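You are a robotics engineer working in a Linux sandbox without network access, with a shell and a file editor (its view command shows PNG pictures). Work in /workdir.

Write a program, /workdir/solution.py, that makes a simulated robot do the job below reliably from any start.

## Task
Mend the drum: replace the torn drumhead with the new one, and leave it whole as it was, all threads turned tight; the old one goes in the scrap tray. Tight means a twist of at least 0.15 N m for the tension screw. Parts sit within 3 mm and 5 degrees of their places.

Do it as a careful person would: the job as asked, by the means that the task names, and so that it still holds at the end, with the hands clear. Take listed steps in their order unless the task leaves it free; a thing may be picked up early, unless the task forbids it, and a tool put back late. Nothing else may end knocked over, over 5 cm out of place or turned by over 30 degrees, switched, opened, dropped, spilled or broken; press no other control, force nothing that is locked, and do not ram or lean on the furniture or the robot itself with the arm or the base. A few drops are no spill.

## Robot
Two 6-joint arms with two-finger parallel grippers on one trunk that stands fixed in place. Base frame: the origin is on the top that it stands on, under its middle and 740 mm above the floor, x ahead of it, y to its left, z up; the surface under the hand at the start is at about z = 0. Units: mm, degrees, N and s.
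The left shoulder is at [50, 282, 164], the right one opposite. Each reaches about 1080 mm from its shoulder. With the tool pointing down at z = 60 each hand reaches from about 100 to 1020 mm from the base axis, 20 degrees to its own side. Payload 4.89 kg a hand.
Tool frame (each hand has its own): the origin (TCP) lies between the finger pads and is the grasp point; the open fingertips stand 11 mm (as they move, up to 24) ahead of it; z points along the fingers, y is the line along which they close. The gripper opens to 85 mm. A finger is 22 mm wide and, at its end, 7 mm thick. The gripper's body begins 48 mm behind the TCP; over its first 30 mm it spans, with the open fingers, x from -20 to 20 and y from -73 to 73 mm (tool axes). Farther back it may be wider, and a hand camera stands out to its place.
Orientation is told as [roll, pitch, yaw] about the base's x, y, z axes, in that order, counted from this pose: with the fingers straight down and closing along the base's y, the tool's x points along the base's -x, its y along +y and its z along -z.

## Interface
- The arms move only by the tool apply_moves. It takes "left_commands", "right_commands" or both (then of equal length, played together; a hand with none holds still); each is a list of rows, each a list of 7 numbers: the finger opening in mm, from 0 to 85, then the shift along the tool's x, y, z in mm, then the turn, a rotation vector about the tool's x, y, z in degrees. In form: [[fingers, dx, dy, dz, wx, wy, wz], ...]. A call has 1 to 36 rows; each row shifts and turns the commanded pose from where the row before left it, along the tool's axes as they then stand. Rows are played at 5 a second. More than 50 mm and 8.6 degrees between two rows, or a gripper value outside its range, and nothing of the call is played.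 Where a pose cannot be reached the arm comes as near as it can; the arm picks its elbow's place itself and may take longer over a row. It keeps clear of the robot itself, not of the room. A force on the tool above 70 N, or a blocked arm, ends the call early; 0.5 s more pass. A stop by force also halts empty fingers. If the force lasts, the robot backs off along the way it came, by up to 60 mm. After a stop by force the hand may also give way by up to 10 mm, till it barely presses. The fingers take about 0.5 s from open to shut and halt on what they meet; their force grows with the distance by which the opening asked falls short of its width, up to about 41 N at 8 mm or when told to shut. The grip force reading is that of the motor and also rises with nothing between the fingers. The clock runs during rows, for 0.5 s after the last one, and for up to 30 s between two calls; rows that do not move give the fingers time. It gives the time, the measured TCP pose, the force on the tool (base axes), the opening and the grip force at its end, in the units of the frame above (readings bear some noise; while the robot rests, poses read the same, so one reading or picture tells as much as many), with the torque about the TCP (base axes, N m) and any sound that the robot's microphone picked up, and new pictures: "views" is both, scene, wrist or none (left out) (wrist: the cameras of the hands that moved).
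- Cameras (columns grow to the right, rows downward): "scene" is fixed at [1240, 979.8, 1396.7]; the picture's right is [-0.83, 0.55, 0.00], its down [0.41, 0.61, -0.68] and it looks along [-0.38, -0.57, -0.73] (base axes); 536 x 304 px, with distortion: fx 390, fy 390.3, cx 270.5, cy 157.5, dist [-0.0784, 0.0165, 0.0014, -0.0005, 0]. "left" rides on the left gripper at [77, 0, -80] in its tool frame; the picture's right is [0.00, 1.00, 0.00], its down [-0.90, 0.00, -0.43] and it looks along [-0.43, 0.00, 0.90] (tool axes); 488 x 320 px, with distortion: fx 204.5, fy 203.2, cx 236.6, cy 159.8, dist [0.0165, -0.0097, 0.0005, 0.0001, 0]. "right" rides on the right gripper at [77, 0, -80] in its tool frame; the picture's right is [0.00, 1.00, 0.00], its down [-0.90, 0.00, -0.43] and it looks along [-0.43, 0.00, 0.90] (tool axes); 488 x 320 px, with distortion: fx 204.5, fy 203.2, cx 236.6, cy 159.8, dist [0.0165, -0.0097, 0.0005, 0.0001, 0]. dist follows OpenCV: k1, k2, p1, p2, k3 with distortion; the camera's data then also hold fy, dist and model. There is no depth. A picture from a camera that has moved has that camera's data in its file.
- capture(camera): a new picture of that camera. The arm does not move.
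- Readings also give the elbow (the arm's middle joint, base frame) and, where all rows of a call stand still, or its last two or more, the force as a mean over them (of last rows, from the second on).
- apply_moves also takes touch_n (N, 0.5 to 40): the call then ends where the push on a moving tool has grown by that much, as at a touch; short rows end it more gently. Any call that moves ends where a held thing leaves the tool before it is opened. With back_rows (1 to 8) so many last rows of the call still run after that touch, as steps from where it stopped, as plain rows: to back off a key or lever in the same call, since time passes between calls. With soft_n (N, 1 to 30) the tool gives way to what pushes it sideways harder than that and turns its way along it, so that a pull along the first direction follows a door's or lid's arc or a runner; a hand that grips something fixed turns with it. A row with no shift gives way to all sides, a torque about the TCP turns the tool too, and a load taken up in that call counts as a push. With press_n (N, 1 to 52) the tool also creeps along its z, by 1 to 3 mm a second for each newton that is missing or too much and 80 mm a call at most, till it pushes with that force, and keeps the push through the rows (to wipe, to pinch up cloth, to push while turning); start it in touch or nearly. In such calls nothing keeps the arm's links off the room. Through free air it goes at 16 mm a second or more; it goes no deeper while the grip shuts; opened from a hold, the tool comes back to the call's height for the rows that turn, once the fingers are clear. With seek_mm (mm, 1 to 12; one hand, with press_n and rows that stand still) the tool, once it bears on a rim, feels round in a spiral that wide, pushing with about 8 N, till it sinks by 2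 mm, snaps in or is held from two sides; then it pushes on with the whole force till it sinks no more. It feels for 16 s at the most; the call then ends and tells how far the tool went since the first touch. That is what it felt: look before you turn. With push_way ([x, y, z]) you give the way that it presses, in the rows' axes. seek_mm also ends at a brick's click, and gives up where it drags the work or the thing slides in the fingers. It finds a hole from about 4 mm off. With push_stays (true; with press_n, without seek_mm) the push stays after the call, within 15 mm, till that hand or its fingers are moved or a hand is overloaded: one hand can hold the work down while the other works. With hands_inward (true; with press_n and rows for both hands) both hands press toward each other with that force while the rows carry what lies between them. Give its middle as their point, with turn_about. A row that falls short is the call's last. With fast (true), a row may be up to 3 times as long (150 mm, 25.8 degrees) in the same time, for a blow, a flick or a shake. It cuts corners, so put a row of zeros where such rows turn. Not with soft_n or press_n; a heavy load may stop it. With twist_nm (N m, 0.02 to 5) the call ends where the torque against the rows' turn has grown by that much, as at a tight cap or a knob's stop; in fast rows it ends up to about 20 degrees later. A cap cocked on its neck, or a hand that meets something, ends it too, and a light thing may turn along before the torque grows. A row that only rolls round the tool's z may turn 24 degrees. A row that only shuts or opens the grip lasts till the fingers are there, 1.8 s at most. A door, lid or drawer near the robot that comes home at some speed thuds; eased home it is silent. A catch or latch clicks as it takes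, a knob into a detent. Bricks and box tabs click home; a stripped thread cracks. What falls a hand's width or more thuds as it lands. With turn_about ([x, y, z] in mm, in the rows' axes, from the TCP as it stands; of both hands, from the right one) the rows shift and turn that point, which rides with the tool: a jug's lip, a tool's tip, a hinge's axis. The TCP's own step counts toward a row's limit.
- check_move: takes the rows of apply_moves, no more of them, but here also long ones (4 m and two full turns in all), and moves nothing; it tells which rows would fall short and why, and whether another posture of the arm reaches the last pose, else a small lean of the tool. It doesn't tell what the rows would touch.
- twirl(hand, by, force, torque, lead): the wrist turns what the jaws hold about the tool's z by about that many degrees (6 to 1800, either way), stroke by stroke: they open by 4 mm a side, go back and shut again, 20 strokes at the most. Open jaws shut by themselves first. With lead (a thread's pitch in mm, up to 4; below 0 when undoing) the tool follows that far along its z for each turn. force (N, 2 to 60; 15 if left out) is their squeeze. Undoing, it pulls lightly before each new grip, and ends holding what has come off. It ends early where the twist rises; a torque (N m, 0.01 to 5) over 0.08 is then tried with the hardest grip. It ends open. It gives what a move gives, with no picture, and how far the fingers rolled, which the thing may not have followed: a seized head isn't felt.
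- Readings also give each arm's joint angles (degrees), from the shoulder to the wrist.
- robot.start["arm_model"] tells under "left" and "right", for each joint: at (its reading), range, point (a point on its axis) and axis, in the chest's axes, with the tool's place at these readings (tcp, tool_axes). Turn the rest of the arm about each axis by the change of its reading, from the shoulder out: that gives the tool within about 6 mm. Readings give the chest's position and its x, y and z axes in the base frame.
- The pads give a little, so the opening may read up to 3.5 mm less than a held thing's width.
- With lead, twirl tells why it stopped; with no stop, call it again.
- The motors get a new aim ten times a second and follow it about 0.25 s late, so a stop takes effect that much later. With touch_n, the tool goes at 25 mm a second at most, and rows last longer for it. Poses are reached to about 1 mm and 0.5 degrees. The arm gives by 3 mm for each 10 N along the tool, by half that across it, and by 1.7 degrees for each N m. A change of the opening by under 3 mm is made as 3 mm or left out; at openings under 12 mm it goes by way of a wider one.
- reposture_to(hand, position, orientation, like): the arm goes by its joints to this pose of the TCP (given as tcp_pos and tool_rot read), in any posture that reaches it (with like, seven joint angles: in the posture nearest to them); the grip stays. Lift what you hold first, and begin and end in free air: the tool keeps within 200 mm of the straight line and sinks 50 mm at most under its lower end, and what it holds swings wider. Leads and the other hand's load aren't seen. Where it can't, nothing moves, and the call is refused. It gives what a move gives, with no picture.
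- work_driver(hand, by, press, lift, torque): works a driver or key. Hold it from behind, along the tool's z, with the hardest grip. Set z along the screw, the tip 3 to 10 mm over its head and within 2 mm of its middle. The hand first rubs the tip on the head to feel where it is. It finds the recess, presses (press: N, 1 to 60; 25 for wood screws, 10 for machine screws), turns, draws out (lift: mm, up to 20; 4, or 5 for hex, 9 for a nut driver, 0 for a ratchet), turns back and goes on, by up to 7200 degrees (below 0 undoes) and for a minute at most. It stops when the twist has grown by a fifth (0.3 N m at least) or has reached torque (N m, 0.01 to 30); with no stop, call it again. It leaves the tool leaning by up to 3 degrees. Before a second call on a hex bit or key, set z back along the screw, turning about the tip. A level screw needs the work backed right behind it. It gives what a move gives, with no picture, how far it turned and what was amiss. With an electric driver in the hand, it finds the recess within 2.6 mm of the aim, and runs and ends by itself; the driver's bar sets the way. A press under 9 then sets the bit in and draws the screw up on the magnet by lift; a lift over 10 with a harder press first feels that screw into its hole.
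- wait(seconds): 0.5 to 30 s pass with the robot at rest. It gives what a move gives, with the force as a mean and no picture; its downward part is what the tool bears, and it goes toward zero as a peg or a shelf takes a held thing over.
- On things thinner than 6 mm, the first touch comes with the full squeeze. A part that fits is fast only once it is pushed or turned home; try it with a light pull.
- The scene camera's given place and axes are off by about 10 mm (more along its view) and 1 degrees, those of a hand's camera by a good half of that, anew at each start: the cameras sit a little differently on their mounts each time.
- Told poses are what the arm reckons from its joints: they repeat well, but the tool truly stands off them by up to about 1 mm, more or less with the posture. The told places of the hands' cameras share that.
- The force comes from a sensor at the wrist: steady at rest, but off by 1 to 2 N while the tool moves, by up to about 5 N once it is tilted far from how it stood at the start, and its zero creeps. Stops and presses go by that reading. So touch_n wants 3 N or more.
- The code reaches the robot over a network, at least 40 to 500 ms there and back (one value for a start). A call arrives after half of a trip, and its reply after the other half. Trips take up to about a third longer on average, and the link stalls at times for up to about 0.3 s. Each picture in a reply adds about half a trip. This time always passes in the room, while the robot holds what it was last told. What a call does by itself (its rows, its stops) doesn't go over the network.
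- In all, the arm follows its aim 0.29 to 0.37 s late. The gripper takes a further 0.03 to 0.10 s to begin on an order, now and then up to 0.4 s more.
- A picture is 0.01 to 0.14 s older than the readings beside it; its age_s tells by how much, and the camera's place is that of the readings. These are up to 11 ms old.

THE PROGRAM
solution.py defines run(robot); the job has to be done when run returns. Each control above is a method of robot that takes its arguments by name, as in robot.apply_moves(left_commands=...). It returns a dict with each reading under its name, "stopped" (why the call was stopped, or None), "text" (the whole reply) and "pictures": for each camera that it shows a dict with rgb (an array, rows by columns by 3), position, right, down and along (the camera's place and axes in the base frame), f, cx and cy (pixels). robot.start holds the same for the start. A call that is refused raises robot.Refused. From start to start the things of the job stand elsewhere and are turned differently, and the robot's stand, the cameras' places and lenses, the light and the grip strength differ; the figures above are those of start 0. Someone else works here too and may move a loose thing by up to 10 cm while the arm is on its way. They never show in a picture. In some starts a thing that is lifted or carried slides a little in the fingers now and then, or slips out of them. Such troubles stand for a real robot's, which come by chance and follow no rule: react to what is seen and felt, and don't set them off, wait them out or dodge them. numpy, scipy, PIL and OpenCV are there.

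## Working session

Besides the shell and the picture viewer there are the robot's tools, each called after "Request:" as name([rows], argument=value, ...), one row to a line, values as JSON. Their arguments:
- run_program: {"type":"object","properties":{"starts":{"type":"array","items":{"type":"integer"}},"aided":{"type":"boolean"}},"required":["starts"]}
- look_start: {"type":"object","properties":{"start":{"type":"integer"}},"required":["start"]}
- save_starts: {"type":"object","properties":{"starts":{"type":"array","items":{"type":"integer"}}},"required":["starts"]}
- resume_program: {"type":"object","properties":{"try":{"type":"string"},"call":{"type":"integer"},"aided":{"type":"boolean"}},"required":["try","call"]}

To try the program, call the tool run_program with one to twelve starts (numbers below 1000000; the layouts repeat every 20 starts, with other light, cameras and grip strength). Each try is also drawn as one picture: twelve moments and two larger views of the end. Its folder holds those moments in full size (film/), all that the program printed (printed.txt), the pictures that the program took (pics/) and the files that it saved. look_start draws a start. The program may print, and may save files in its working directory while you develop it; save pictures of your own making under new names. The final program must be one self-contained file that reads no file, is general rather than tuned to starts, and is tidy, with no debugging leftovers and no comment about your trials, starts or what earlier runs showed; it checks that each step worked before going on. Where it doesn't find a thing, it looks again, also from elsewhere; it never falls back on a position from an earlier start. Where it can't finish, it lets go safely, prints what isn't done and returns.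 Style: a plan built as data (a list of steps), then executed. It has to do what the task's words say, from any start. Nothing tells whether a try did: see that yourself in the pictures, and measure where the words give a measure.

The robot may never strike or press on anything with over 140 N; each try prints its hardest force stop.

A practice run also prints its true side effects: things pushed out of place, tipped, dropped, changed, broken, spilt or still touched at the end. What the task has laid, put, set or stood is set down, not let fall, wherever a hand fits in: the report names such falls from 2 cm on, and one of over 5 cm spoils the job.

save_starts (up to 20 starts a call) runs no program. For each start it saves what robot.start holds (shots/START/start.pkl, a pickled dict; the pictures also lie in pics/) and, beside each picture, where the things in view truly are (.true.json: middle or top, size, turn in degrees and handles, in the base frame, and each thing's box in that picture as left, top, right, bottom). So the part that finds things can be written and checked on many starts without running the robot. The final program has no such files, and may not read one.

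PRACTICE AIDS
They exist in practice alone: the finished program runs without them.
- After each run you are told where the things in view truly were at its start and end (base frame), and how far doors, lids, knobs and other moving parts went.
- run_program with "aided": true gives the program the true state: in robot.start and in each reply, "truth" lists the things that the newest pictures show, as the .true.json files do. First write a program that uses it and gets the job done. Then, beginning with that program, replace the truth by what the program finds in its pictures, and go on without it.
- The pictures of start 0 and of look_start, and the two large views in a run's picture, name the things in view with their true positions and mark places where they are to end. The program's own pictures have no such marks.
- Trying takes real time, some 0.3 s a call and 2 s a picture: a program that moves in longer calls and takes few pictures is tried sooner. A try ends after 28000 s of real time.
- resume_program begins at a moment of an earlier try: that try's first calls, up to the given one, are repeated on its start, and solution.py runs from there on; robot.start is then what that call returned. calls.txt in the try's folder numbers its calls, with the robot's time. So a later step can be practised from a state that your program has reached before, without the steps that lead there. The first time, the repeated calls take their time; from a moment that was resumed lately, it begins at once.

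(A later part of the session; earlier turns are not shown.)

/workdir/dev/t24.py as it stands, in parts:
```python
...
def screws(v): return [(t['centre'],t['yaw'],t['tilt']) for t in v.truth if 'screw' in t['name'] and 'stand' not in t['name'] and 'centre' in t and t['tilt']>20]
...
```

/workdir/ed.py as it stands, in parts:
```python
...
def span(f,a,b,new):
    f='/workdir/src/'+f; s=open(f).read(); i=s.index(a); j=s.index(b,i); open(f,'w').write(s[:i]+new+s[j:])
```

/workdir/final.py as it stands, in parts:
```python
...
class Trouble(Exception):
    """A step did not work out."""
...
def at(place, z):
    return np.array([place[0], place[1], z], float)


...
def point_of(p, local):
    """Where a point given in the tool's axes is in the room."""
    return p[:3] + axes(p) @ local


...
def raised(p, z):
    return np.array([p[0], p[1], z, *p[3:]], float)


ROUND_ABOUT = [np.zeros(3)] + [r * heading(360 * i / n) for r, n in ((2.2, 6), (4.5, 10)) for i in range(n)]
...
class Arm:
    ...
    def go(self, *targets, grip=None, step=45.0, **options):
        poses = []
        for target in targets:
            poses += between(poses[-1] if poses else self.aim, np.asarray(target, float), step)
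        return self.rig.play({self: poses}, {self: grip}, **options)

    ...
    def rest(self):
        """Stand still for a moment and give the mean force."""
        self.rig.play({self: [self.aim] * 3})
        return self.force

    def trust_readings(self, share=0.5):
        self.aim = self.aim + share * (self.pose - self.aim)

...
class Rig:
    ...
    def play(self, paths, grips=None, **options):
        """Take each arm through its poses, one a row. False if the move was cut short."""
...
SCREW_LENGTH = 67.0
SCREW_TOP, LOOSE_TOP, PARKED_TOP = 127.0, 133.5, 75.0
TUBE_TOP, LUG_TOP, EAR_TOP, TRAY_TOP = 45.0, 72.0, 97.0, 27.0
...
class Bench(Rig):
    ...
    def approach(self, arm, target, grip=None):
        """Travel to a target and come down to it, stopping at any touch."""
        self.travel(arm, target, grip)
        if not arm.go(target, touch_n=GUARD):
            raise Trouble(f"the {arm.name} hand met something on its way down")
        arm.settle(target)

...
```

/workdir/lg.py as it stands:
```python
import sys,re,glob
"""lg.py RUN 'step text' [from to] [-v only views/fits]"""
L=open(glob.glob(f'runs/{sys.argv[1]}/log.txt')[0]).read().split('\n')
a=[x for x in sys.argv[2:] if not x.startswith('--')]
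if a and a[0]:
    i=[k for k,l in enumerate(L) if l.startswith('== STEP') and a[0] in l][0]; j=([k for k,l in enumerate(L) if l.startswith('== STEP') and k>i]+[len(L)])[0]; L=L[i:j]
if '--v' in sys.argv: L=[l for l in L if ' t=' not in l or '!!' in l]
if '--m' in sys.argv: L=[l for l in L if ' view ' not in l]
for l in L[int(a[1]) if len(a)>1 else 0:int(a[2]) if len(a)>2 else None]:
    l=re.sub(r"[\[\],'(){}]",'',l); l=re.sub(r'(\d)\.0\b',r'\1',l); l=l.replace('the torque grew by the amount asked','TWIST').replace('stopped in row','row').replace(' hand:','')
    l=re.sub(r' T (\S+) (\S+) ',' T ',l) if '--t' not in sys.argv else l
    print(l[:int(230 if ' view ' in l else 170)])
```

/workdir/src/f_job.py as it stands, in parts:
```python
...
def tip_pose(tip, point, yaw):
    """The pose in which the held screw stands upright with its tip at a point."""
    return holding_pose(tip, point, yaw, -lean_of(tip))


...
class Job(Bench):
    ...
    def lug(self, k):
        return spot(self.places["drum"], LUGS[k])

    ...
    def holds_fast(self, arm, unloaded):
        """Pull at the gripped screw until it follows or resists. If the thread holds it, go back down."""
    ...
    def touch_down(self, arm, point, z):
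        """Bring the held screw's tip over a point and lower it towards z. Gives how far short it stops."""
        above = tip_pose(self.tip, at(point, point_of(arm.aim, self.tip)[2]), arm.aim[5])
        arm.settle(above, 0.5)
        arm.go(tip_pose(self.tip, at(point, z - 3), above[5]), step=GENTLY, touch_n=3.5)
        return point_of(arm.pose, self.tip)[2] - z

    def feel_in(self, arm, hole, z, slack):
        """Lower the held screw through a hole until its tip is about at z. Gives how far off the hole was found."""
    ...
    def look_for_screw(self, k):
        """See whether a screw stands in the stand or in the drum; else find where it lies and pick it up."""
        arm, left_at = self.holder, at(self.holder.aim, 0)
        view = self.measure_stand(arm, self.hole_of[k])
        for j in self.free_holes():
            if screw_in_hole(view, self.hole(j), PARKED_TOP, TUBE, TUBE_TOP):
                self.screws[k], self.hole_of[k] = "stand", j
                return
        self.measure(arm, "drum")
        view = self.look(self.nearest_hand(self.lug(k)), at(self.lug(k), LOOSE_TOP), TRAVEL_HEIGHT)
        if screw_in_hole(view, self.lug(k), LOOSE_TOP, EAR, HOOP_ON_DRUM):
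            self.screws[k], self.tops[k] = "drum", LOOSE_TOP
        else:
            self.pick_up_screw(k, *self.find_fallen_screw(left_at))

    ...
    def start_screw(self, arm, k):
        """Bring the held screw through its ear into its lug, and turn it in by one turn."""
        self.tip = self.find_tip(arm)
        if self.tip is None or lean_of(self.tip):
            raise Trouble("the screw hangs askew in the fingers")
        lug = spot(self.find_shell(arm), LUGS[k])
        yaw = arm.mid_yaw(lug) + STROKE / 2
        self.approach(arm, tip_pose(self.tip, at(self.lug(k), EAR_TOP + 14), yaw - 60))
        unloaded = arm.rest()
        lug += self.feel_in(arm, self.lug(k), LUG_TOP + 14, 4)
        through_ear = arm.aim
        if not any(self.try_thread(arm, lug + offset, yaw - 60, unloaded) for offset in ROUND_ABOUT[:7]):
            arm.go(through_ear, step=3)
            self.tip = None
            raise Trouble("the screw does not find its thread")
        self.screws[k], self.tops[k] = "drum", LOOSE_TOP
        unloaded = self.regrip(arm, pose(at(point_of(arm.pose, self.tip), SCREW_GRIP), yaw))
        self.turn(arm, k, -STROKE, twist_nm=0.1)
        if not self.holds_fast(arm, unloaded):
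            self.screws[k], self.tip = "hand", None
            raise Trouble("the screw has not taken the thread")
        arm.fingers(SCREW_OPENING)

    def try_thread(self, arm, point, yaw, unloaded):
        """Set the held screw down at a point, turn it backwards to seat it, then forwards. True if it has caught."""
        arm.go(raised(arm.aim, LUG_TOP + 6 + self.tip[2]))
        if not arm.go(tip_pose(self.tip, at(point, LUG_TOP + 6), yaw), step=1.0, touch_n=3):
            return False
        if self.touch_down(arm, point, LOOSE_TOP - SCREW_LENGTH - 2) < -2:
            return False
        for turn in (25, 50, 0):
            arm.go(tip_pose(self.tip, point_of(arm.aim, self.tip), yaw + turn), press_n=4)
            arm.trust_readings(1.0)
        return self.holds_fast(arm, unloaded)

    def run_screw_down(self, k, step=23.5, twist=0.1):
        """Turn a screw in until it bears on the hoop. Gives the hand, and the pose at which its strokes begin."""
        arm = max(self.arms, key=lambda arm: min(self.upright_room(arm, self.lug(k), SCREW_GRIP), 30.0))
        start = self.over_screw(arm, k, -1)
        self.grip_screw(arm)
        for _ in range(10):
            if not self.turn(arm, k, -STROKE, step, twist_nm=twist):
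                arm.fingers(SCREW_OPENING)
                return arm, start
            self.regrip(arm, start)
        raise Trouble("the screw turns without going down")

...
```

```bash
cd /workdir && python lg.py 031_start30 '' --v | grep -A2 "view" | grep -v "^--" | cut -c1-210 | head -40; echo; for s in 30 31 32 33 35 36 37 38 39 47; do echo "# $s"; grep -B1 "press_n" runs/024_start$s/log.txt | grep -v "^--" | sed -e "s/[][(),'{}]//g" | awk '{ if ($0 ~ /press_n/) printf "-> z%s Fxy %s %s Tz %s | ", $6,$11,$12,$17; else printf "z%s ", $6 } END {print ""}'; done
```

```text
#302 view v0302l drum 578 -47 50 102 0 new 577 -47 92 90 0 hoop 576 -47 102 103 0 crew 545 167 41 -48 2 crew 640 158 41 -35 2 crew 497 171 41 -91 1 crew 593 162 41 -51 2 tor 466 346 14 103 0 tand 569 165 23 85 
   fit 150 0.79 1 568.3 164.7 -5 was 568 164.5 -5.1
#308 view v0308l drum 578 -47 50 102 0 new 577 -47 92 90 0 hoop 576 -47 102 103 0 crew 545 167 41 -49 2 crew 641 158 41 -34 2 crew 571 -66 188 -90 3 crew 593 162 41 -52 2 tor 466 346 14 103 0 tand 569 165 23 85
   pin 25 0.95 569.7 -67.2 off -2.2 -0.2
   pin 25 0.96 569.6 -67.4 off -1.7 8
#310 view v0310l drum 578 -47 50 102 0 new 577 -47 92 90 0 hoop 576 -47 102 103 0 crew 545 167 41 -49 2 crew 641 158 41 -34 2 crew 570 -79 243 -90 3 crew 593 162 41 -52 2 tor 466 346 14 103 0 tand 569 165 23 85
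   fit 150 0.79 1 575.7 -47.7 -32.2 was 574.4 -46.2 -32
== TEST 1.8 0 press_n: 3 soft_n: 1 0 ear 657 -98.9 0 lug 657.9 -100.1 0
#324 view v0324l drum 580 -49 50 104 0 new 580 -48 92 92 0 hoop 580 -47 102 103 0 crew 545 167 41 -49 2 crew 641 158 41 -34 2 crew 603 -65 245 -17 1 crew 593 162 41 -52 2 tor 466 346 14 103 0 tand 569 165 23 85
   fit 150 0.73 1 579.9 -47.7 -32.1 was 575.7 -47.7 -32.2
== TEST 0 1.8 press_n: 4 soft_n: 1 4 ear 661.2 -98.8 0 lug 662.2 -99.9 0
#339 view v0339l drum 581 -48 50 105 0 new 581 -49 92 93 0 hoop 581 -48 102 104 0 crew 545 167 41 -49 2 crew 641 158 41 -34 2 crew 593 -22 244 15 2 crew 593 162 41 -52 2 tor 466 346 14 103 0 tand 569 165 23 85 
   fit 150 0.78 0.99 580.7 -48.7 -31.4 was 579.9 -47.7 -32.1
== TEST -1.8 0 press_n: 4 soft_n: 1 4 ear 662.7 -98.7 0 lug 663.6 -99.8 0
#354 view v0354l drum 581 -50 50 105 0 new 582 -50 92 91 0 hoop 582 -49 102 104 0 crew 545 167 41 -49 2 crew 641 158 41 -34 2 crew 594 -21 245 -34 0 crew 593 162 41 -52 2 tor 466 346 14 103 0 tand 569 165 23 85
   fit 150 0.77 0.99 581.6 -50 -31.1 was 580.7 -48.7 -31.4
== TEST 0 -1.8 press_n: 4 soft_n: 1 4 ear 663.8 -99.6 0 lug 664.7 -100.8 0
#368 view v0368l drum 581 -51 50 104 0 new 581 -51 92 91 0 hoop 581 -50 102 103 0 crew 545 167 41 -49 2 crew 641 158 41 -34 2 crew 594 -24 245 -102 1 crew 593 162 41 -52 2 tor 466 346 14 103 0 tand 569 165 23 8
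   fit 150 0.77 1 581.1 -51 -31.8 was 581.6 -50 -31.1
== TEST 0 1.8 press_n: 4 4 ear 662.6 -101.7 0 lug 663.6 -102.8 0
#383 view v0383l drum 569 -87 50 126 0 new 569 -88 92 112 0 hoop 569 -86 102 125 0 crew 545 167 41 -49 2 crew 641 158 41 -34 2 crew 594 -27 246 -137 1 crew 593 162 41 -52 2 tor 466 346 14 103 0 tand 569 165 23 
   fit 150 0.81 0.81 568.7 -87.6 -10.3 was 581.1 -51 -31.8
#385 view v0385l drum 569 -87 50 126 0 new 569 -88 92 112 0 hoop 569 -86 102 125 0 crew 545 167 41 -49 2 crew 641 158 41 -34 2 crew 582 -63 247 -137 1 crew 593 162 41 -52 2 tor 466 346 14 103 0 tand 569 165 23 
   fit 150 0.72 1 568.9 -87.6 -10.2 was 568.7 -87.6 -10.3
== TEST 0 -1.8 press_n: 4 4 ear 663.4 -104.6 0 lug 664.7 -105.9 0

# 30
z142.2 -> z142.0 Fxy 5.3 0.6 Tz 0.03 | z149.2 -> z142.8 Fxy -4.4 3.1 Tz 0.01 | z147.8 -> z147.7 Fxy -5.1 3.6 Tz 0.01 | z147.8 -> z147.7 Fxy -2.1 0.7 Tz -0.01 | z148.7 -> z147.8 Fxy 0.6 -1.5 Tz -0.01 | z147.5 -> z147.0 Fxy 0.4 -1.2 Tz -0.02 | z141.5 -> z141.6 Fxy 4.3 2.8 Tz 0.02 | z143.9 -> z142.2 Fxy 5.4 6.1 Tz 0.02 | z145.3 -> z142.7 Fxy 1.5 6.7 Tz 0.0 | 
# 31

# 32
z142.3 -> z141.9 Fxy 2.5 -2.7 Tz 0.01 | z142.8 -> z142.5 Fxy -3.3 -0.9 Tz 0.02 | z146.2 -> z144.1 Fxy -2.8 2.7 Tz 0.02 | z144.6 -> z140.2 Fxy -2.8 2.6 Tz 0.04 | 
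# 33
z141.6 -> z141.4 Fxy 0.5 -2.2 Tz 0.02 | z142.0 -> z141.8 Fxy 3.3 -3.9 Tz 0.02 | z146.3 -> z144.7 Fxy 3.1 -1.1 Tz 0.0 | z142.4 -> z142.2 Fxy 1.4 2.6 Tz 0.03 | z142.5 -> z142.4 Fxy 3.4 -1.2 Tz 0.04 | 
# 35
z147.6 -> z143.6 Fxy 1.1 1.0 Tz 0.01 | z143.5 -> z142.7 Fxy 7.7 1.2 Tz 0.02 | z142.5 -> z142.5 Fxy -0.9 -4.6 Tz 0.0 | z141.9 -> z141.7 Fxy -0.8 -0.9 Tz 0.01 | z143.3 -> z143.1 Fxy 3.0 4.6 Tz 0.04 | 
# 36
z145.5 -> z145.3 Fxy 2.5 -2.2 Tz 0.0 | z141.2 -> z141.1 Fxy 5.7 -4.9 Tz 0.02 | z142.5 -> z142.4 Fxy -0.2 0.7 Tz 0.02 | z144.7 -> z142.7 Fxy -1.6 2.4 Tz 0.0 | z143.0 -> z142.6 Fxy -7.9 -1.7 Tz -0.02 | 
# 37
z146.7 -> z141.9 Fxy 5.0 1.5 Tz 0.02 | z144.8 -> z142.6 Fxy -2.4 -2.5 Tz 0.03 | z144.4 -> z141.6 Fxy 1.9 2.0 Tz 0.02 | z147.6 -> z146.3 Fxy 3.5 2.7 Tz 0.02 | 
# 38
z144.5 -> z140.9 Fxy 2.3 -3.3 Tz 0.02 | z142.1 -> z141.6 Fxy 1.5 -3.3 Tz 0.01 | z142.2 -> z141.9 Fxy -1.9 -0.2 Tz 0.03 | z145.1 -> z142.9 Fxy -3.5 -2.1 Tz 0.02 | 
# 39
z146.3 -> z142.5 Fxy 4.2 1.7 Tz 0.04 | z139.7 -> z135.7 Fxy 0.7 2.0 Tz 0.05 | z139.5 -> z135.9 Fxy 1.7 2.4 Tz 0.07 | z139.4 -> z135.8 Fxy 1.3 2.8 Tz 0.04 | z139.6 -> z135.9 Fxy 1.1 1.6 Tz 0.05 | z139.8 -> z136.0 Fxy 1.1 0.3 Tz 0.03 | z139.3 -> z135.9 Fxy 1.3 2.2 Tz 0.05 | z139.0 -> z136.1 Fxy 0.7 2.7 Tz 0.06 | z139.8 -> z135.8 Fxy 1.9 2.6 Tz 0.07 | z139.2 -> z135.9 Fxy 0.2 2.9 Tz 0.05 | z139.8 -> z135.8 Fxy 0.9 1.7 Tz 0.04 | z139.5 -> z135.8 Fxy 2.2 1.1 Tz 0.06 | z139.5 -> z135.7 Fxy 1.6 2.0 Tz 0.06 | z139.5 -> z135.4 Fxy 1.4 0.7 Tz 0.0 | z139.3 -> z136.0 Fxy 1.9 1.7 Tz 0.06 | z139.7 -> z136.0 Fxy 0.7 3.1 Tz 0.06 | z139.6 -> z135.8 Fxy 0.8 3.0 Tz 0.06 | z139.7 -> z135.9 Fxy 1.6 1.1 Tz 0.03 | z139.6 -> z136.0 Fxy 0.4 2.7 Tz 0.05 | z139.7 -> z135.7 Fxy 0.6 2.0 Tz 0.05 | z139.4 -> z135.9 Fxy 1.2 1.3 Tz 0.03 | z139.8 -> z136.0 Fxy 1.3 2.2 Tz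 0.04 | z140.0 -> z135.9 Fxy -0.1 1.0 Tz 0.06 | z139.0 -> z135.9 Fxy 1.4 2.6 Tz 0.06 | z139.4 -> z135.9 Fxy 1.1 2.7 Tz 0.06 | z139.0 -> z136.0 Fxy 1.3 1.7 Tz 0.06 | z139.8 -> z135.9 Fxy 0.5 1.6 Tz 0.06 | z139.7 -> z135.7 Fxy 1.9 2.0 Tz 0.04 | z139.4 -> z136.0 Fxy 1.4 2.0 Tz 0.06 | z139.6 -> z135.8 Fxy 2.0 0.6 Tz 0.05 | z139.3 -> z135.6 Fxy 1.6 0.7 Tz 0.05 | z138.8 -> z135.8 Fxy 1.7 2.1 Tz 0.06 | z139.4 -> z135.8 Fxy -0.2 1.5 Tz 0.07 | z139.2 -> z135.8 Fxy 0.7 1.7 Tz 0.04 | z138.9 -> z135.5 Fxy 0.8 0.1 Tz 0.02 | 
# 47
z142.5 -> z142.3 Fxy 1.3 -2.9 Tz 0.07 | z139.5 -> z136.1 Fxy -0.1 1.4 Tz 0.04 | z139.6 -> z136.2 Fxy 0.7 1.1 Tz 0.05 | z139.5 -> z136.1 Fxy 0.5 2.3 Tz 0.07 | z139.5 -> z136.3 Fxy 1.3 2.0 Tz 0.07 | z139.1 -> z136.1 Fxy 0.9 2.6 Tz 0.06 | z139.4 -> z136.1 Fxy 0.0 1.5 Tz 0.06 | z139.3 -> z136.1 Fxy 1.2 3.2 Tz 0.06 | z139.5 -> z136.1 Fxy 0.2 3.1 Tz 0.07 | z139.4 -> z136.3 Fxy 0.6 2.0 Tz 0.05 | z139.2 -> z136.2 Fxy 1.5 1.9 Tz 0.07 | z138.8 -> z136.2 Fxy 0.4 3.0 Tz 0.07 | z140.1 -> z136.1 Fxy 0.3 2.5 Tz 0.07 | z139.1 -> z136.3 Fxy 0.3 2.4 Tz 0.05 | z139.3 -> z136.1 Fxy 1.3 1.6 Tz 0.06 | z139.9 -> z135.7 Fxy -0.6 1.0 Tz 0.04 | z139.5 -> z135.9 Fxy 0.1 1.9 Tz 0.07 | z139.1 -> z136.3 Fxy 1.3 2.6 Tz 0.05 | z139.1 -> z136.2 Fxy -0.3 2.1 Tz 0.05 | z139.0 -> z136.4 Fxy 1.4 2.9 Tz 0.05 | z140.0 -> z136.2 Fxy 0.1 2.0 Tz 0.05 | z139.8 -> z136.4 Fxy 0.0 2.0 Tz 0.06 | z139.3 -> z136.1 Fxy -0.2 2.2 Tz 0.06 | z139.3 -> z136.2 Fxy 1.0 1.5 Tz 0.06 | z139.5 -> z136.0 Fxy 0.2 2.5 Tz 0.06 | z139.4 -> z136.1 Fxy -1.0 1.8 Tz 0.05 | z139.5 -> z135.9 Fxy -0.4 1.5 Tz 0.05 | z139.5 -> z136.0 Fxy 0.4 2.6 Tz 0.07 | z139.8 -> z136.3 Fxy -0.7 1.7 Tz 0.05 | z139.5 -> z136.1 Fxy 1.2 2.6 Tz 0.06 | z140.0 -> z135.8 Fxy -0.4 0.9 Tz 0.02 | z139.0 -> z134.1 Fxy -0.7 0.8 Tz 0.02 | z140.0 -> z134.7 Fxy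 -0.5 0.3 Tz 0.03 | z139.5 -> z136.0 Fxy -0.5 3.0 Tz 0.06 | z140.0 -> z136.3 Fxy -0.2 1.8 Tz 0.05 | 
```

```bash
cd /workdir && cat > /tmp/e4.py <<'EOF'
import sys; sys.path.insert(0,'/workdir')
from ed import *
span('f_job.py','        self.approach(arm, tip_pose(self.tip, at(self.lug(k), EAR_TOP + 14), yaw - 60))','        self.screws[k], self.tops[k] = "drum", LOOSE_TOP\n        unloaded = self.regrip','''        self.approach(arm, tip_pose(self.tip, at(self.lug(k), EAR_TOP + 14), yaw))
        unloaded = arm.rest()
        lug += self.feel_in(arm, self.lug(k), LUG_TOP + 14, 4) / 2
        through_ear = arm.aim
        if not any(self.try_thread(arm, lug + offset, yaw, unloaded) for offset in ROUND_ABOUT[:7]):
            arm.go(raised(arm.aim, through_ear[2]), through_ear, step=3)
            self.tip = None
            raise Trouble("the screw does not find its thread")
''')
span('f_job.py','    def try_thread','    def run_screw_down','''    def try_thread(self, arm, point, yaw, unloaded):
        """Set the held screw down at a point, let the lug's mouth centre it, and turn it. True if it has caught."""
        clear = at(point_of(arm.aim, self.tip), LUG_TOP + 5)
        arm.go(tip_pose(self.tip, clear, arm.aim[5]), tip_pose(self.tip, clear, yaw))
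        short = self.touch_down(arm, point, LOOSE_TOP - SCREW_LENGTH - 2)
        if short < -2:
            return False
        if short > 3:
            self.play({arm: [arm.aim] * 6}, press_n=4, soft_n=1)
            arm.trust_readings(1.0)
        arm.go(tip_pose(self.tip, point_of(arm.aim, self.tip), yaw - 60), press_n=4)
        arm.trust_readings(1.0)
        return self.holds_fast(arm, unloaded)

''')
EOF
python /tmp/e4.py && ./mk.sh src/dev.py && cp -r src v/src_032
```

```text
(no output)
```

Request:
run_program(starts=[102,107,108,111,100,101,103,104,105,106,109,110], aided=true)

```text
start 102: the program ran to its end; ended at 970 s after 372 calls; force stops 0; side effects: none; picture: runs/032_start102/film.png
truly, at the start (base frame, mm): small drum middle [589.0, -124.0, 50.0], turned 89.0 degrees; new drumhead middle [412.0, -318.0, 40.0], turned 88.0 degrees; drum hoop middle [589.0, -124.0, 102.0], turned 89.0 degrees; tension screw middle [522.0, -56.0, 94.0], turned 89.0 degrees; tension screw middle [520.0, -191.0, 94.0], turned 89.0 degrees; tension screw middle [656.0, -193.0, 94.0], turned 89.0 degrees; tension screw middle [658.0, -57.0, 94.0], turned 89.0 degrees; torn drumhead middle [589.0, -124.0, 92.0], turned 89.0 degrees; scrap tray top [475.0, 269.0, 5.0], turned 90.0 degrees; screw stand middle [466.0, 78.0, 23.0], turned 114.0 degrees; scrap tray middle [475.0, 269.0, 14.0], turned 90.0 degrees; drumhead stand middle [412.0, -318.0, 24.0], turned 88.0 degrees
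truly, at the end (base frame, mm): small drum middle [583.0, -107.0, 50.0], turned 89.0 degrees; new drumhead middle [583.0, -108.0, 92.0], turned 110.0 degrees; drum hoop middle [276.0, 272.0, 10.0], turned 88.0 degrees; tension screw middle [487.0, 86.0, 41.0], turned -21.0 degrees; tension screw middle [443.0, 67.0, 41.0], turned -21.0 degrees; tension screw middle [531.0, 106.0, 41.0], turned -21.0 degrees; tension screw middle [399.0, 47.0, 41.0], turned -28.0 degrees; torn drumhead middle [464.0, 271.0, 14.0], turned 88.0 degrees; scrap tray top [463.0, 266.0, 5.0], turned 88.0 degrees; scrap tray middle [463.0, 266.0, 14.0], turned 88.0 degrees; screw stand middle [465.0, 77.0, 23.0], turned 114.0 degrees; drumhead stand middle [412.0, -318.0, 24.0], turned 88.0 degrees; drum leaflet middle [200.0, -75.0, 133.0], turned 90.0 degrees
put the hoop back: what the left hand held has left its fingers
put the hoop back: the hoop is not between the fingers
put the hoop back: the hoop is not between the fingers
put the hoop back: the hoop is not between the fingers
put the hoop back: the hoop is not between the fingers
Not done: put the hoop back; put in screw 1; put in screw 3; put in screw 2; put in screw 4; run screw 1 down; run screw 3 down; run screw 2 down; run screw 4 down; tighten screw 1; tighten screw 3; tighten screw 2; tighten screw 4; slide the drum back; clear the hands
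time 969.6 calls 372 cpu 63

start 107: the program ran to its end; ended at 1729 s after 773 calls; force stops 0; side effects: none; picture: runs/032_start107/film.png
truly, at the start (base frame, mm): small drum middle [619.0, -139.0, 50.0], turned 86.0 degrees; new drumhead middle [427.0, -371.0, 40.0], turned 100.0 degrees; drum hoop middle [619.0, -139.0, 102.0], turned 86.0 degrees; tension screw middle [556.0, -67.0, 94.0], turned 86.0 degrees; tension screw middle [547.0, -202.0, 94.0], turned 86.0 degrees; tension screw middle [683.0, -211.0, 94.0], turned 86.0 degrees; tension screw middle [691.0, -76.0, 94.0], turned 86.0 degrees; torn drumhead middle [619.0, -139.0, 92.0], turned 86.0 degrees; scrap tray top [457.0, 230.0, 5.0], turned 96.0 degrees; scrap tray middle [457.0, 230.0, 14.0], turned 96.0 degrees; drumhead stand middle [427.0, -371.0, 24.0], turned 100.0 degrees; screw stand middle [465.0, 14.0, 23.0], turned 107.0 degrees; drum leaflet middle [198.0, -112.0, 133.0], turned 89.0 degrees
truly, at the end (base frame, mm): small drum middle [618.0, -134.0, 50.0], turned 85.0 degrees; new drumhead middle [619.0, -135.0, 92.0], turned 129.0 degrees; drum hoop middle [619.0, -135.0, 102.0], turned 85.0 degrees; tension screw middle [557.0, -60.0, 94.0], turned 155.0 degrees; tension screw middle [544.0, -196.0, 94.0], turned 159.0 degrees; tension screw middle [680.0, -208.0, 94.0], turned 135.0 degrees; tension screw middle [692.0, -73.0, 94.0], turned 179.0 degrees; torn drumhead middle [457.0, 231.0, 14.0], turned 87.0 degrees; scrap tray top [457.0, 230.0, 5.0], turned 96.0 degrees; drum leaflet middle [198.0, -112.0, 133.0], turned 89.0 degrees; drumhead stand middle [427.0, -371.0, 24.0], turned 100.0 degrees; scrap tray middle [457.0, 230.0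, 14.0], turned 96.0 degrees
put the hoop back: the hoop's ears are not over the lugs
put the hoop back: the hoop's ears are not over the lugs
The drum is mended.
time 1729.3 calls 773 cpu 85

start 108: the program ran to its end; ended at 1419 s after 663 calls; force stops 0; side effects: none; picture: runs/032_start108/film.png
truly, at the start (base frame, mm): small drum middle [585.0, -147.0, 50.0], turned 133.0 degrees; new drumhead middle [409.0, -390.0, 40.0], turned 88.0 degrees; drum hoop middle [585.0, -147.0, 102.0], turned 133.0 degrees; tension screw middle [489.0, -144.0, 94.0], turned 133.0 degrees; tension screw middle [581.0, -243.0, 94.0], turned 133.0 degrees; tension screw middle [681.0, -151.0, 94.0], turned 133.0 degrees; tension screw middle [588.0, -52.0, 94.0], turned 133.0 degrees; torn drumhead middle [585.0, -147.0, 92.0], turned 133.0 degrees; scrap tray top [457.0, 214.0, 5.0], turned 107.0 degrees; screw stand middle [560.0, 13.0, 23.0], turned 91.0 degrees; scrap tray middle [457.0, 214.0, 14.0], turned 107.0 degrees; drumhead stand middle [409.0, -390.0, 24.0], turned 88.0 degrees; drum leaflet middle [205.0, -152.0, 133.0], turned 90.0 degrees
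truly, at the end (base frame, mm): small drum middle [590.0, -143.0, 50.0], turned 131.0 degrees; new drumhead middle [590.0, -143.0, 92.0], turned 108.0 degrees; drum hoop middle [590.0, -142.0, 102.0], turned 131.0 degrees; tension screw middle [494.0, -136.0, 94.0], turned -141.0 degrees; tension screw middle [582.0, -239.0, 94.0], turned -135.0 degrees; tension screw middle [685.0, -150.0, 94.0], turned -156.0 degrees; tension screw middle [597.0, -47.0, 94.0], turned -103.0 degrees; torn drumhead middle [460.0, 216.0, 14.0], turned 132.0 degrees; scrap tray top [457.0, 214.0, 5.0], turned 107.0 degrees; drum leaflet middle [207.0, -153.0, 133.0], turned 91.0 degrees; drumhead stand middle [409.0, -390.0, 24.0], turned 88.0 degrees; scrap tray middle [457.0, 214.0, 14.0], turned 107.0 degrees
The drum is mended.
time 1418.9 calls 663 cpu 66

start 111: the program ran to its end; ended at 1644 s after 665 calls; force stops 0; side effects: none; picture: runs/032_start111/film.png
truly, at the start (base frame, mm): small drum middle [540.0, -55.0, 50.0], turned 109.0 degrees; new drumhead middle [433.0, -312.0, 40.0], turned 79.0 degrees; drum hoop middle [540.0, -55.0, 102.0], turned 109.0 degrees; tension screw middle [454.0, -13.0, 94.0], turned 109.0 degrees; tension screw middle [498.0, -142.0, 94.0], turned 109.0 degrees; tension screw middle [626.0, -98.0, 94.0], turned 109.0 degrees; tension screw middle [582.0, 31.0, 94.0], turned 109.0 degrees; torn drumhead middle [540.0, -55.0, 92.0], turned 109.0 degrees; scrap tray top [451.0, 276.0, 5.0], turned 103.0 degrees; scrap tray middle [451.0, 276.0, 14.0], turned 103.0 degrees; drumhead stand middle [433.0, -312.0, 24.0], turned 79.0 degrees; screw stand middle [488.0, 107.0, 23.0], turned 93.0 degrees
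truly, at the end (base frame, mm): small drum middle [535.0, -55.0, 50.0], turned 109.0 degrees; new drumhead middle [536.0, -55.0, 92.0], turned 80.0 degrees; drum hoop middle [535.0, -56.0, 102.0], turned 109.0 degrees; tension screw middle [448.0, -13.0, 94.0], turned -167.0 degrees; tension screw middle [493.0, -141.0, 94.0], turned -163.0 degrees; tension screw middle [621.0, -97.0, 94.0], turned -154.0 degrees; tension screw middle [577.0, 31.0, 94.0], turned -176.0 degrees; torn drumhead middle [454.0, 276.0, 14.0], turned 109.0 degrees; scrap tray top [451.0, 276.0, 5.0], turned 103.0 degrees; drumhead stand middle [433.0, -312.0, 24.0], turned 79.0 degrees; drum leaflet middle [199.0, -60.0, 133.0], turned 89.0 degrees; scrap tray middle [451.0, 276.0, 14.0], turned 103.0 degrees
The drum is mended.
time 1644.0 calls 665 cpu 83

start 100: the program ran to its end; ended at 1391 s after 644 calls; force stops 0; side effects: none; picture: runs/032_start100/film.png
truly, at the start (base frame, mm): small drum middle [576.0, -76.0, 50.0], turned 91.0 degrees; new drumhead middle [447.0, -312.0, 40.0], turned 84.0 degrees; drum hoop middle [576.0, -76.0, 102.0], turned 91.0 degrees; tension screw middle [506.0, -9.0, 94.0], turned 91.0 degrees; tension screw middle [509.0, -145.0, 94.0], turned 91.0 degrees; tension screw middle [645.0, -142.0, 94.0], turned 91.0 degrees; tension screw middle [642.0, -6.0, 94.0], turned 91.0 degrees; torn drumhead middle [576.0, -76.0, 92.0], turned 91.0 degrees; scrap tray top [467.0, 286.0, 5.0], turned 83.0 degrees; scrap tray middle [467.0, 286.0, 14.0], turned 83.0 degrees; drumhead stand middle [447.0, -312.0, 24.0], turned 84.0 degrees; screw stand middle [466.0, 65.0, 23.0], turned 81.0 degrees; drum leaflet middle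 [200.0, -75.0, 133.0], turned 90.0 degrees
truly, at the end (base frame, mm): small drum middle [574.0, -72.0, 50.0], turned 92.0 degrees; new drumhead middle [575.0, -72.0, 92.0], turned 101.0 degrees; drum hoop middle [575.0, -72.0, 102.0], turned 93.0 degrees; tension screw middle [503.0, -7.0, 94.0], turned 178.0 degrees; tension screw middle [509.0, -143.0, 94.0], turned 169.0 degrees; tension screw middle [645.0, -137.0, 94.0], turned 176.0 degrees; tension screw middle [639.0, -2.0, 94.0], turned 178.0 degrees; torn drumhead middle [468.0, 288.0, 14.0], turned 122.0 degrees; scrap tray top [467.0, 286.0, 5.0], turned 83.0 degrees; drumhead stand middle [447.0, -312.0, 24.0], turned 84.0 degrees; drum leaflet middle [200.0, -75.0, 133.0], turned 90.0 degrees; scrap tray middle [467.0, 286.0, 14.0], turned 83.0 degrees
The drum is mended.
time 1390.5 calls 644 cpu 70

start 101: the program ran to its end; ended at 1914 s after 761 calls; force stops 0; side effects: none; picture: runs/032_start101/film.png
truly, at the start (base frame, mm): small drum middle [614.0, -225.0, 50.0], turned 99.0 degrees; new drumhead middle [410.0, -320.0, 40.0], turned 90.0 degrees; drum hoop middle [614.0, -225.0, 102.0], turned 99.0 degrees; tension screw middle [537.0, -168.0, 94.0], turned 99.0 degrees; tension screw middle [558.0, -302.0, 94.0], turned 99.0 degrees; tension screw middle [692.0, -281.0, 94.0], turned 99.0 degrees; tension screw middle [671.0, -147.0, 94.0], turned 99.0 degrees; torn drumhead middle [614.0, -225.0, 92.0], turned 99.0 degrees; scrap tray top [464.0, 273.0, 5.0], turned 107.0 degrees; drumhead stand middle [410.0, -320.0, 24.0], turned 90.0 degrees; screw stand middle [548.0, 63.0, 23.0], turned 112.0 degrees; drum leaflet middle [201.0, -77.0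, 133.0], turned 91.0 degrees; scrap tray middle [464.0, 273.0, 14.0], turned 107.0 degrees
truly, at the end (base frame, mm): small drum middle [611.0, -221.0, 50.0], turned 98.0 degrees; new drumhead middle [612.0, -220.0, 92.0], turned 96.0 degrees; drum hoop middle [612.0, -221.0, 102.0], turned 98.0 degrees; tension screw middle [534.0, -163.0, 94.0], turned 179.0 degrees; tension screw middle [554.0, -298.0, 94.0], turned 153.0 degrees; tension screw middle [688.0, -278.0, 94.0], turned -175.0 degrees; tension screw middle [669.0, -144.0, 94.0], turned 176.0 degrees; torn drumhead middle [464.0, 277.0, 14.0], turned 100.0 degrees; scrap tray top [464.0, 273.0, 5.0], turned 107.0 degrees; drumhead stand middle [410.0, -320.0, 24.0], turned 90.0 degrees; drum leaflet middle [201.0, -77.0, 133.0], turned 91.0 degrees; scrap tray middle [464.0, 273.0, 14.0], turned 107.0 degrees
put the hoop back: the hoop's ears are not over the lugs
The drum is mended.
time 1913.6 calls 761 cpu 99

start 103: the program ran to its end; ended at 1509 s after 661 calls; force stops 0; side effects: none; picture: runs/032_start103/film.png
truly, at the start (base frame, mm): small drum middle [468.0, -37.0, 50.0], turned 86.0 degrees; new drumhead middle [429.0, -341.0, 40.0], turned 72.0 degrees; drum hoop middle [468.0, -37.0, 102.0], turned 86.0 degrees; tension screw middle [405.0, 36.0, 94.0], turned 86.0 degrees; tension screw middle [395.0, -99.0, 94.0], turned 86.0 degrees; tension screw middle [531.0, -109.0, 94.0], turned 86.0 degrees; tension screw middle [541.0, 26.0, 94.0], turned 86.0 degrees; torn drumhead middle [468.0, -37.0, 92.0], turned 86.0 degrees; scrap tray top [448.0, 269.0, 5.0], turned 87.0 degrees; screw stand middle [532.0, 112.0, 23.0], turned 86.0 degrees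; scrap tray middle [448.0, 269.0, 14.0], turned 87.0 degrees; drumhead stand middle [429.0, -341.0, 24.0], turned 72.0 degrees
truly, at the end (base frame, mm): small drum middle [460.0, -33.0, 50.0], turned 82.0 degrees; new drumhead middle [460.0, -33.0, 92.0], turned 77.0 degrees; drum hoop middle [460.0, -33.0, 102.0], turned 82.0 degrees; tension screw middle [403.0, 44.0, 94.0], turned 166.0 degrees; tension screw middle [384.0, -91.0, 94.0], turned 175.0 degrees; tension screw middle [518.0, -109.0, 94.0], turned 166.0 degrees; tension screw middle [537.0, 25.0, 94.0], turned 176.0 degrees; torn drumhead middle [449.0, 269.0, 14.0], turned 85.0 degrees; scrap tray top [448.0, 269.0, 5.0], turned 87.0 degrees; drumhead stand middle [429.0, -341.0, 24.0], turned 72.0 degrees; drum leaflet middle [203.0, -60.0, 133.0], turned 90.0 degrees; scrap tray middle [448.0, 269.0, 14.0], turned 87.0 degrees
The drum is mended.
time 1509.0 calls 661 cpu 68

start 104: the program ran to its end; ended at 1461 s after 668 calls; force stops 0; side effects: none; picture: runs/032_start104/film.png
truly, at the start (base frame, mm): small drum middle [604.0, -97.0, 50.0], turned 76.0 degrees; new drumhead middle [428.0, -323.0, 40.0], turned 100.0 degrees; drum hoop middle [604.0, -97.0, 102.0], turned 76.0 degrees; tension screw middle [556.0, -14.0, 94.0], turned 76.0 degrees; tension screw middle [522.0, -146.0, 94.0], turned 76.0 degrees; tension screw middle [653.0, -180.0, 94.0], turned 76.0 degrees; tension screw middle [687.0, -48.0, 94.0], turned 76.0 degrees; torn drumhead middle [604.0, -97.0, 92.0], turned 76.0 degrees; scrap tray top [450.0, 293.0, 5.0], turned 96.0 degrees; drumhead stand middle [428.0, -323.0, 24.0], turned 100.0 degrees; screw stand middle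 [611.0, 101.0, 23.0], turned 79.0 degrees; scrap tray middle [450.0, 293.0, 14.0], turned 96.0 degrees; drum leaflet middle [198.0, -85.0, 133.0], turned 92.0 degrees
truly, at the end (base frame, mm): small drum middle [607.0, -98.0, 50.0], turned 74.0 degrees; new drumhead middle [608.0, -98.0, 92.0], turned 120.0 degrees; drum hoop middle [608.0, -98.0, 102.0], turned 74.0 degrees; tension screw middle [561.0, -14.0, 94.0], turned 152.0 degrees; tension screw middle [523.0, -145.0, 94.0], turned 145.0 degrees; tension screw middle [654.0, -182.0, 94.0], turned 160.0 degrees; tension screw middle [691.0, -51.0, 94.0], turned 149.0 degrees; torn drumhead middle [449.0, 293.0, 14.0], turned 76.0 degrees; scrap tray top [450.0, 293.0, 5.0], turned 96.0 degrees; drumhead stand middle [428.0, -323.0, 24.0], turned 100.0 degrees; drum leaflet middle [198.0, -85.0, 133.0], turned 92.0 degrees; scrap tray middle [450.0, 293.0, 14.0], turned 96.0 degrees
The drum is mended.
time 1460.9 calls 668 cpu 65

start 105: the program ran to its end; ended at 1556 s after 654 calls; force stops 0; side effects: none; picture: runs/032_start105/film.png
truly, at the start (base frame, mm): small drum middle [557.0, -12.0, 50.0], turned 89.0 degrees; new drumhead middle [444.0, -227.0, 40.0], turned 96.0 degrees; drum hoop middle [557.0, -12.0, 102.0], turned 89.0 degrees; tension screw middle [490.0, 58.0, 94.0], turned 89.0 degrees; tension screw middle [487.0, -78.0, 94.0], turned 89.0 degrees; tension screw middle [623.0, -81.0, 94.0], turned 89.0 degrees; tension screw middle [626.0, 55.0, 94.0], turned 89.0 degrees; torn drumhead middle [557.0, -12.0, 92.0], turned 89.0 degrees; scrap tray top [467.0, 349.0, 5.0], turned 85.0 degrees; drumhead stand middle [444.0, -227.0, 24.0],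 turned 96.0 degrees; screw stand middle [514.0, 155.0, 23.0], turned 88.0 degrees; scrap tray middle [467.0, 349.0, 14.0], turned 85.0 degrees
truly, at the end (base frame, mm): small drum middle [549.0, -6.0, 50.0], turned 87.0 degrees; new drumhead middle [548.0, -7.0, 92.0], turned 91.0 degrees; drum hoop middle [549.0, -6.0, 102.0], turned 87.0 degrees; tension screw middle [484.0, 65.0, 94.0], turned 170.0 degrees; tension screw middle [478.0, -71.0, 94.0], turned 168.0 degrees; tension screw middle [614.0, -77.0, 94.0], turned 167.0 degrees; tension screw middle [620.0, 58.0, 94.0], turned 139.0 degrees; torn drumhead middle [468.0, 350.0, 14.0], turned 90.0 degrees; scrap tray top [467.0, 349.0, 5.0], turned 85.0 degrees; drumhead stand middle [444.0, -227.0, 24.0], turned 96.0 degrees; scrap tray middle [467.0, 349.0, 14.0], turned 85.0 degrees
The drum is mended.
time 1555.7 calls 654 cpu 65

start 106: the program ran to its end; ended at 839 s after 352 calls; force stops 0; side effects: none; picture: runs/032_start106/film.png
truly, at the start (base frame, mm): small drum middle [504.0, -89.0, 50.0], turned 58.0 degrees; new drumhead middle [433.0, -343.0, 40.0], turned 79.0 degrees; drum hoop middle [504.0, -89.0, 102.0], turned 58.0 degrees; tension screw middle [483.0, 5.0, 94.0], turned 58.0 degrees; tension screw middle [410.0, -110.0, 94.0], turned 58.0 degrees; tension screw middle [525.0, -183.0, 94.0], turned 58.0 degrees; tension screw middle [598.0, -68.0, 94.0], turned 58.0 degrees; torn drumhead middle [504.0, -89.0, 92.0], turned 58.0 degrees; scrap tray top [470.0, 249.0, 5.0], turned 90.0 degrees; screw stand middle [507.0, 86.0, 23.0], turned 102.0 degrees; scrap tray middle [470.0, 249.0, 14.0], turned 90.0 degrees; drumhead stand middle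 [433.0, -343.0, 24.0], turned 79.0 degrees
truly, at the end (base frame, mm): small drum middle [503.0, -87.0, 50.0], turned 57.0 degrees; new drumhead middle [433.0, -343.0, 40.0], turned 79.0 degrees; drum hoop middle [571.0, -132.0, 71.0], turned 60.0 degrees; tension screw middle [530.0, 91.0, 41.0], turned -69.0 degrees; tension screw middle [483.0, 81.0, 41.0], turned -124.0 degrees; tension screw middle [577.0, 101.0, 41.0], turned -62.0 degrees; tension screw middle [436.0, 71.0, 41.0], turned -69.0 degrees; torn drumhead middle [502.0, -87.0, 92.0], turned 61.0 degrees; scrap tray top [470.0, 249.0, 5.0], turned 90.0 degrees; screw stand middle [506.0, 86.0, 23.0], turned 102.0 degrees; drum leaflet middle [200.0, -60.0, 133.0], turned 89.0 degrees; drumhead stand middle [433.0, -343.0, 24.0], turned 79.0 degrees; scrap tray middle [470.0, 249.0, 14.0], turned 90.0 degrees
lay the hoop aside: what the left hand held has left its fingers
lay the hoop aside: the hoop was not found
lay the hoop aside: the hoop was not found
lay the hoop aside: the hoop was not found
lay the hoop aside: the hoop was not found
Not done: lay the hoop aside; put the torn head in the scrap tray; seat the new head; put the hoop back; put in screw 1; put in screw 3; put in screw 2; put in screw 4; run screw 1 down; run screw 3 down; run screw 2 down; run screw 4 down; tighten screw 1; tighten screw 3; tighten screw 2; tighten screw 4; slide the drum back; clear the hands
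time 838.6 calls 352 cpu 101

start 109: the program ran to its end; ended at 1522 s after 696 calls; force stops 0; side effects: none; picture: runs/032_start109/film.png
truly, at the start (base frame, mm): small drum middle [574.0, 29.0, 50.0], turned 76.0 degrees; new drumhead middle [445.0, -214.0, 40.0], turned 68.0 degrees; drum hoop middle [574.0, 29.0, 102.0], turned 76.0 degrees; tension screw middle [525.0, 112.0, 94.0], turned 76.0 degrees; tension screw middle [492.0, -20.0, 94.0], turned 76.0 degrees; tension screw middle [623.0, -53.0, 94.0], turned 76.0 degrees; tension screw middle [657.0, 78.0, 94.0], turned 76.0 degrees; torn drumhead middle [574.0, 29.0, 92.0], turned 76.0 degrees; scrap tray top [450.0, 371.0, 5.0], turned 107.0 degrees; drumhead stand middle [445.0, -214.0, 24.0], turned 68.0 degrees; scrap tray middle [450.0, 371.0, 14.0], turned 107.0 degrees; screw stand middle [476.0, 188.0, 23.0], turned 93.0 degrees; drum leaflet middle [197.0, -29.0, 133.0], turned 89.0 degrees
truly, at the end (base frame, mm): small drum middle [570.0, 28.0, 50.0], turned 74.0 degrees; new drumhead middle [570.0, 28.0, 92.0], turned 65.0 degrees; drum hoop middle [570.0, 27.0, 102.0], turned 74.0 degrees; tension screw middle [523.0, 112.0, 94.0], turned 142.0 degrees; tension screw middle [486.0, -18.0, 94.0], turned 144.0 degrees; tension screw middle [616.0, -56.0, 94.0], turned 118.0 degrees; tension screw middle [654.0, 75.0, 94.0], turned 157.0 degrees; torn drumhead middle [447.0, 372.0, 14.0], turned 76.0 degrees; scrap tray top [450.0, 371.0, 5.0], turned 107.0 degrees; drumhead stand middle [445.0, -214.0, 24.0], turned 68.0 degrees; scrap tray middle [450.0, 371.0, 14.0], turned 107.0 degrees; drum leaflet middle [211.0, -33.0, 133.0], turned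 93.0 degrees; screw stand middle [474.0, 188.0, 23.0], turned 92.0 degrees
find the things: the pictures of the right camera do not agree
The drum is mended.
time 1521.5 calls 696 cpu 73

start 110: the program ran to its end; ended at 1499 s after 722 calls; force stops 0; side effects: none; picture: runs/032_start110/film.png
truly, at the start (base frame, mm): small drum middle [581.0, -45.0, 50.0], turned 101.0 degrees; new drumhead middle [402.0, -285.0, 40.0], turned 90.0 degrees; drum hoop middle [581.0, -45.0, 102.0], turned 101.0 degrees; tension screw middle [501.0, 9.0, 94.0], turned 101.0 degrees; tension screw middle [527.0, -124.0, 94.0], turned 101.0 degrees; tension screw middle [661.0, -98.0, 94.0], turned 101.0 degrees; tension screw middle [634.0, 35.0, 94.0], turned 101.0 degrees; torn drumhead middle [581.0, -45.0, 92.0], turned 101.0 degrees; scrap tray top [463.0, 348.0, 5.0], turned 99.0 degrees; screw stand middle [570.0, 166.0, 23.0], turned 85.0 degrees; drumhead stand middle [402.0, -285.0, 24.0], turned 90.0 degrees; scrap tray middle [463.0, 348.0, 14.0], turned 99.0 degrees
truly, at the end (base frame, mm): small drum middle [575.0, -47.0, 50.0], turned 101.0 degrees; new drumhead middle [574.0, -48.0, 92.0], turned 89.0 degrees; drum hoop middle [574.0, -48.0, 102.0], turned 101.0 degrees; tension screw middle [495.0, 6.0, 94.0], turned 172.0 degrees; tension screw middle [521.0, -127.0, 94.0], turned -166.0 degrees; tension screw middle [655.0, -101.0, 94.0], turned 129.0 degrees; tension screw middle [628.0, 32.0, 94.0], turned -175.0 degrees; torn drumhead middle [461.0, 348.0, 14.0], turned 102.0 degrees; scrap tray top [463.0, 348.0, 5.0], turned 99.0 degrees; drumhead stand middle [402.0, -285.0, 24.0], turned 90.0 degrees; scrap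 tray middle [463.0, 348.0, 14.0], turned 99.0 degrees; drum leaflet middle [208.0, -27.0, 133.0], turned 92.0 degrees
lay the hoop aside: what the right hand held has left its fingers
put the hoop back: the hoop's ears are not over the lugs
The drum is mended.
time 1499.2 calls 722 cpu 77
```

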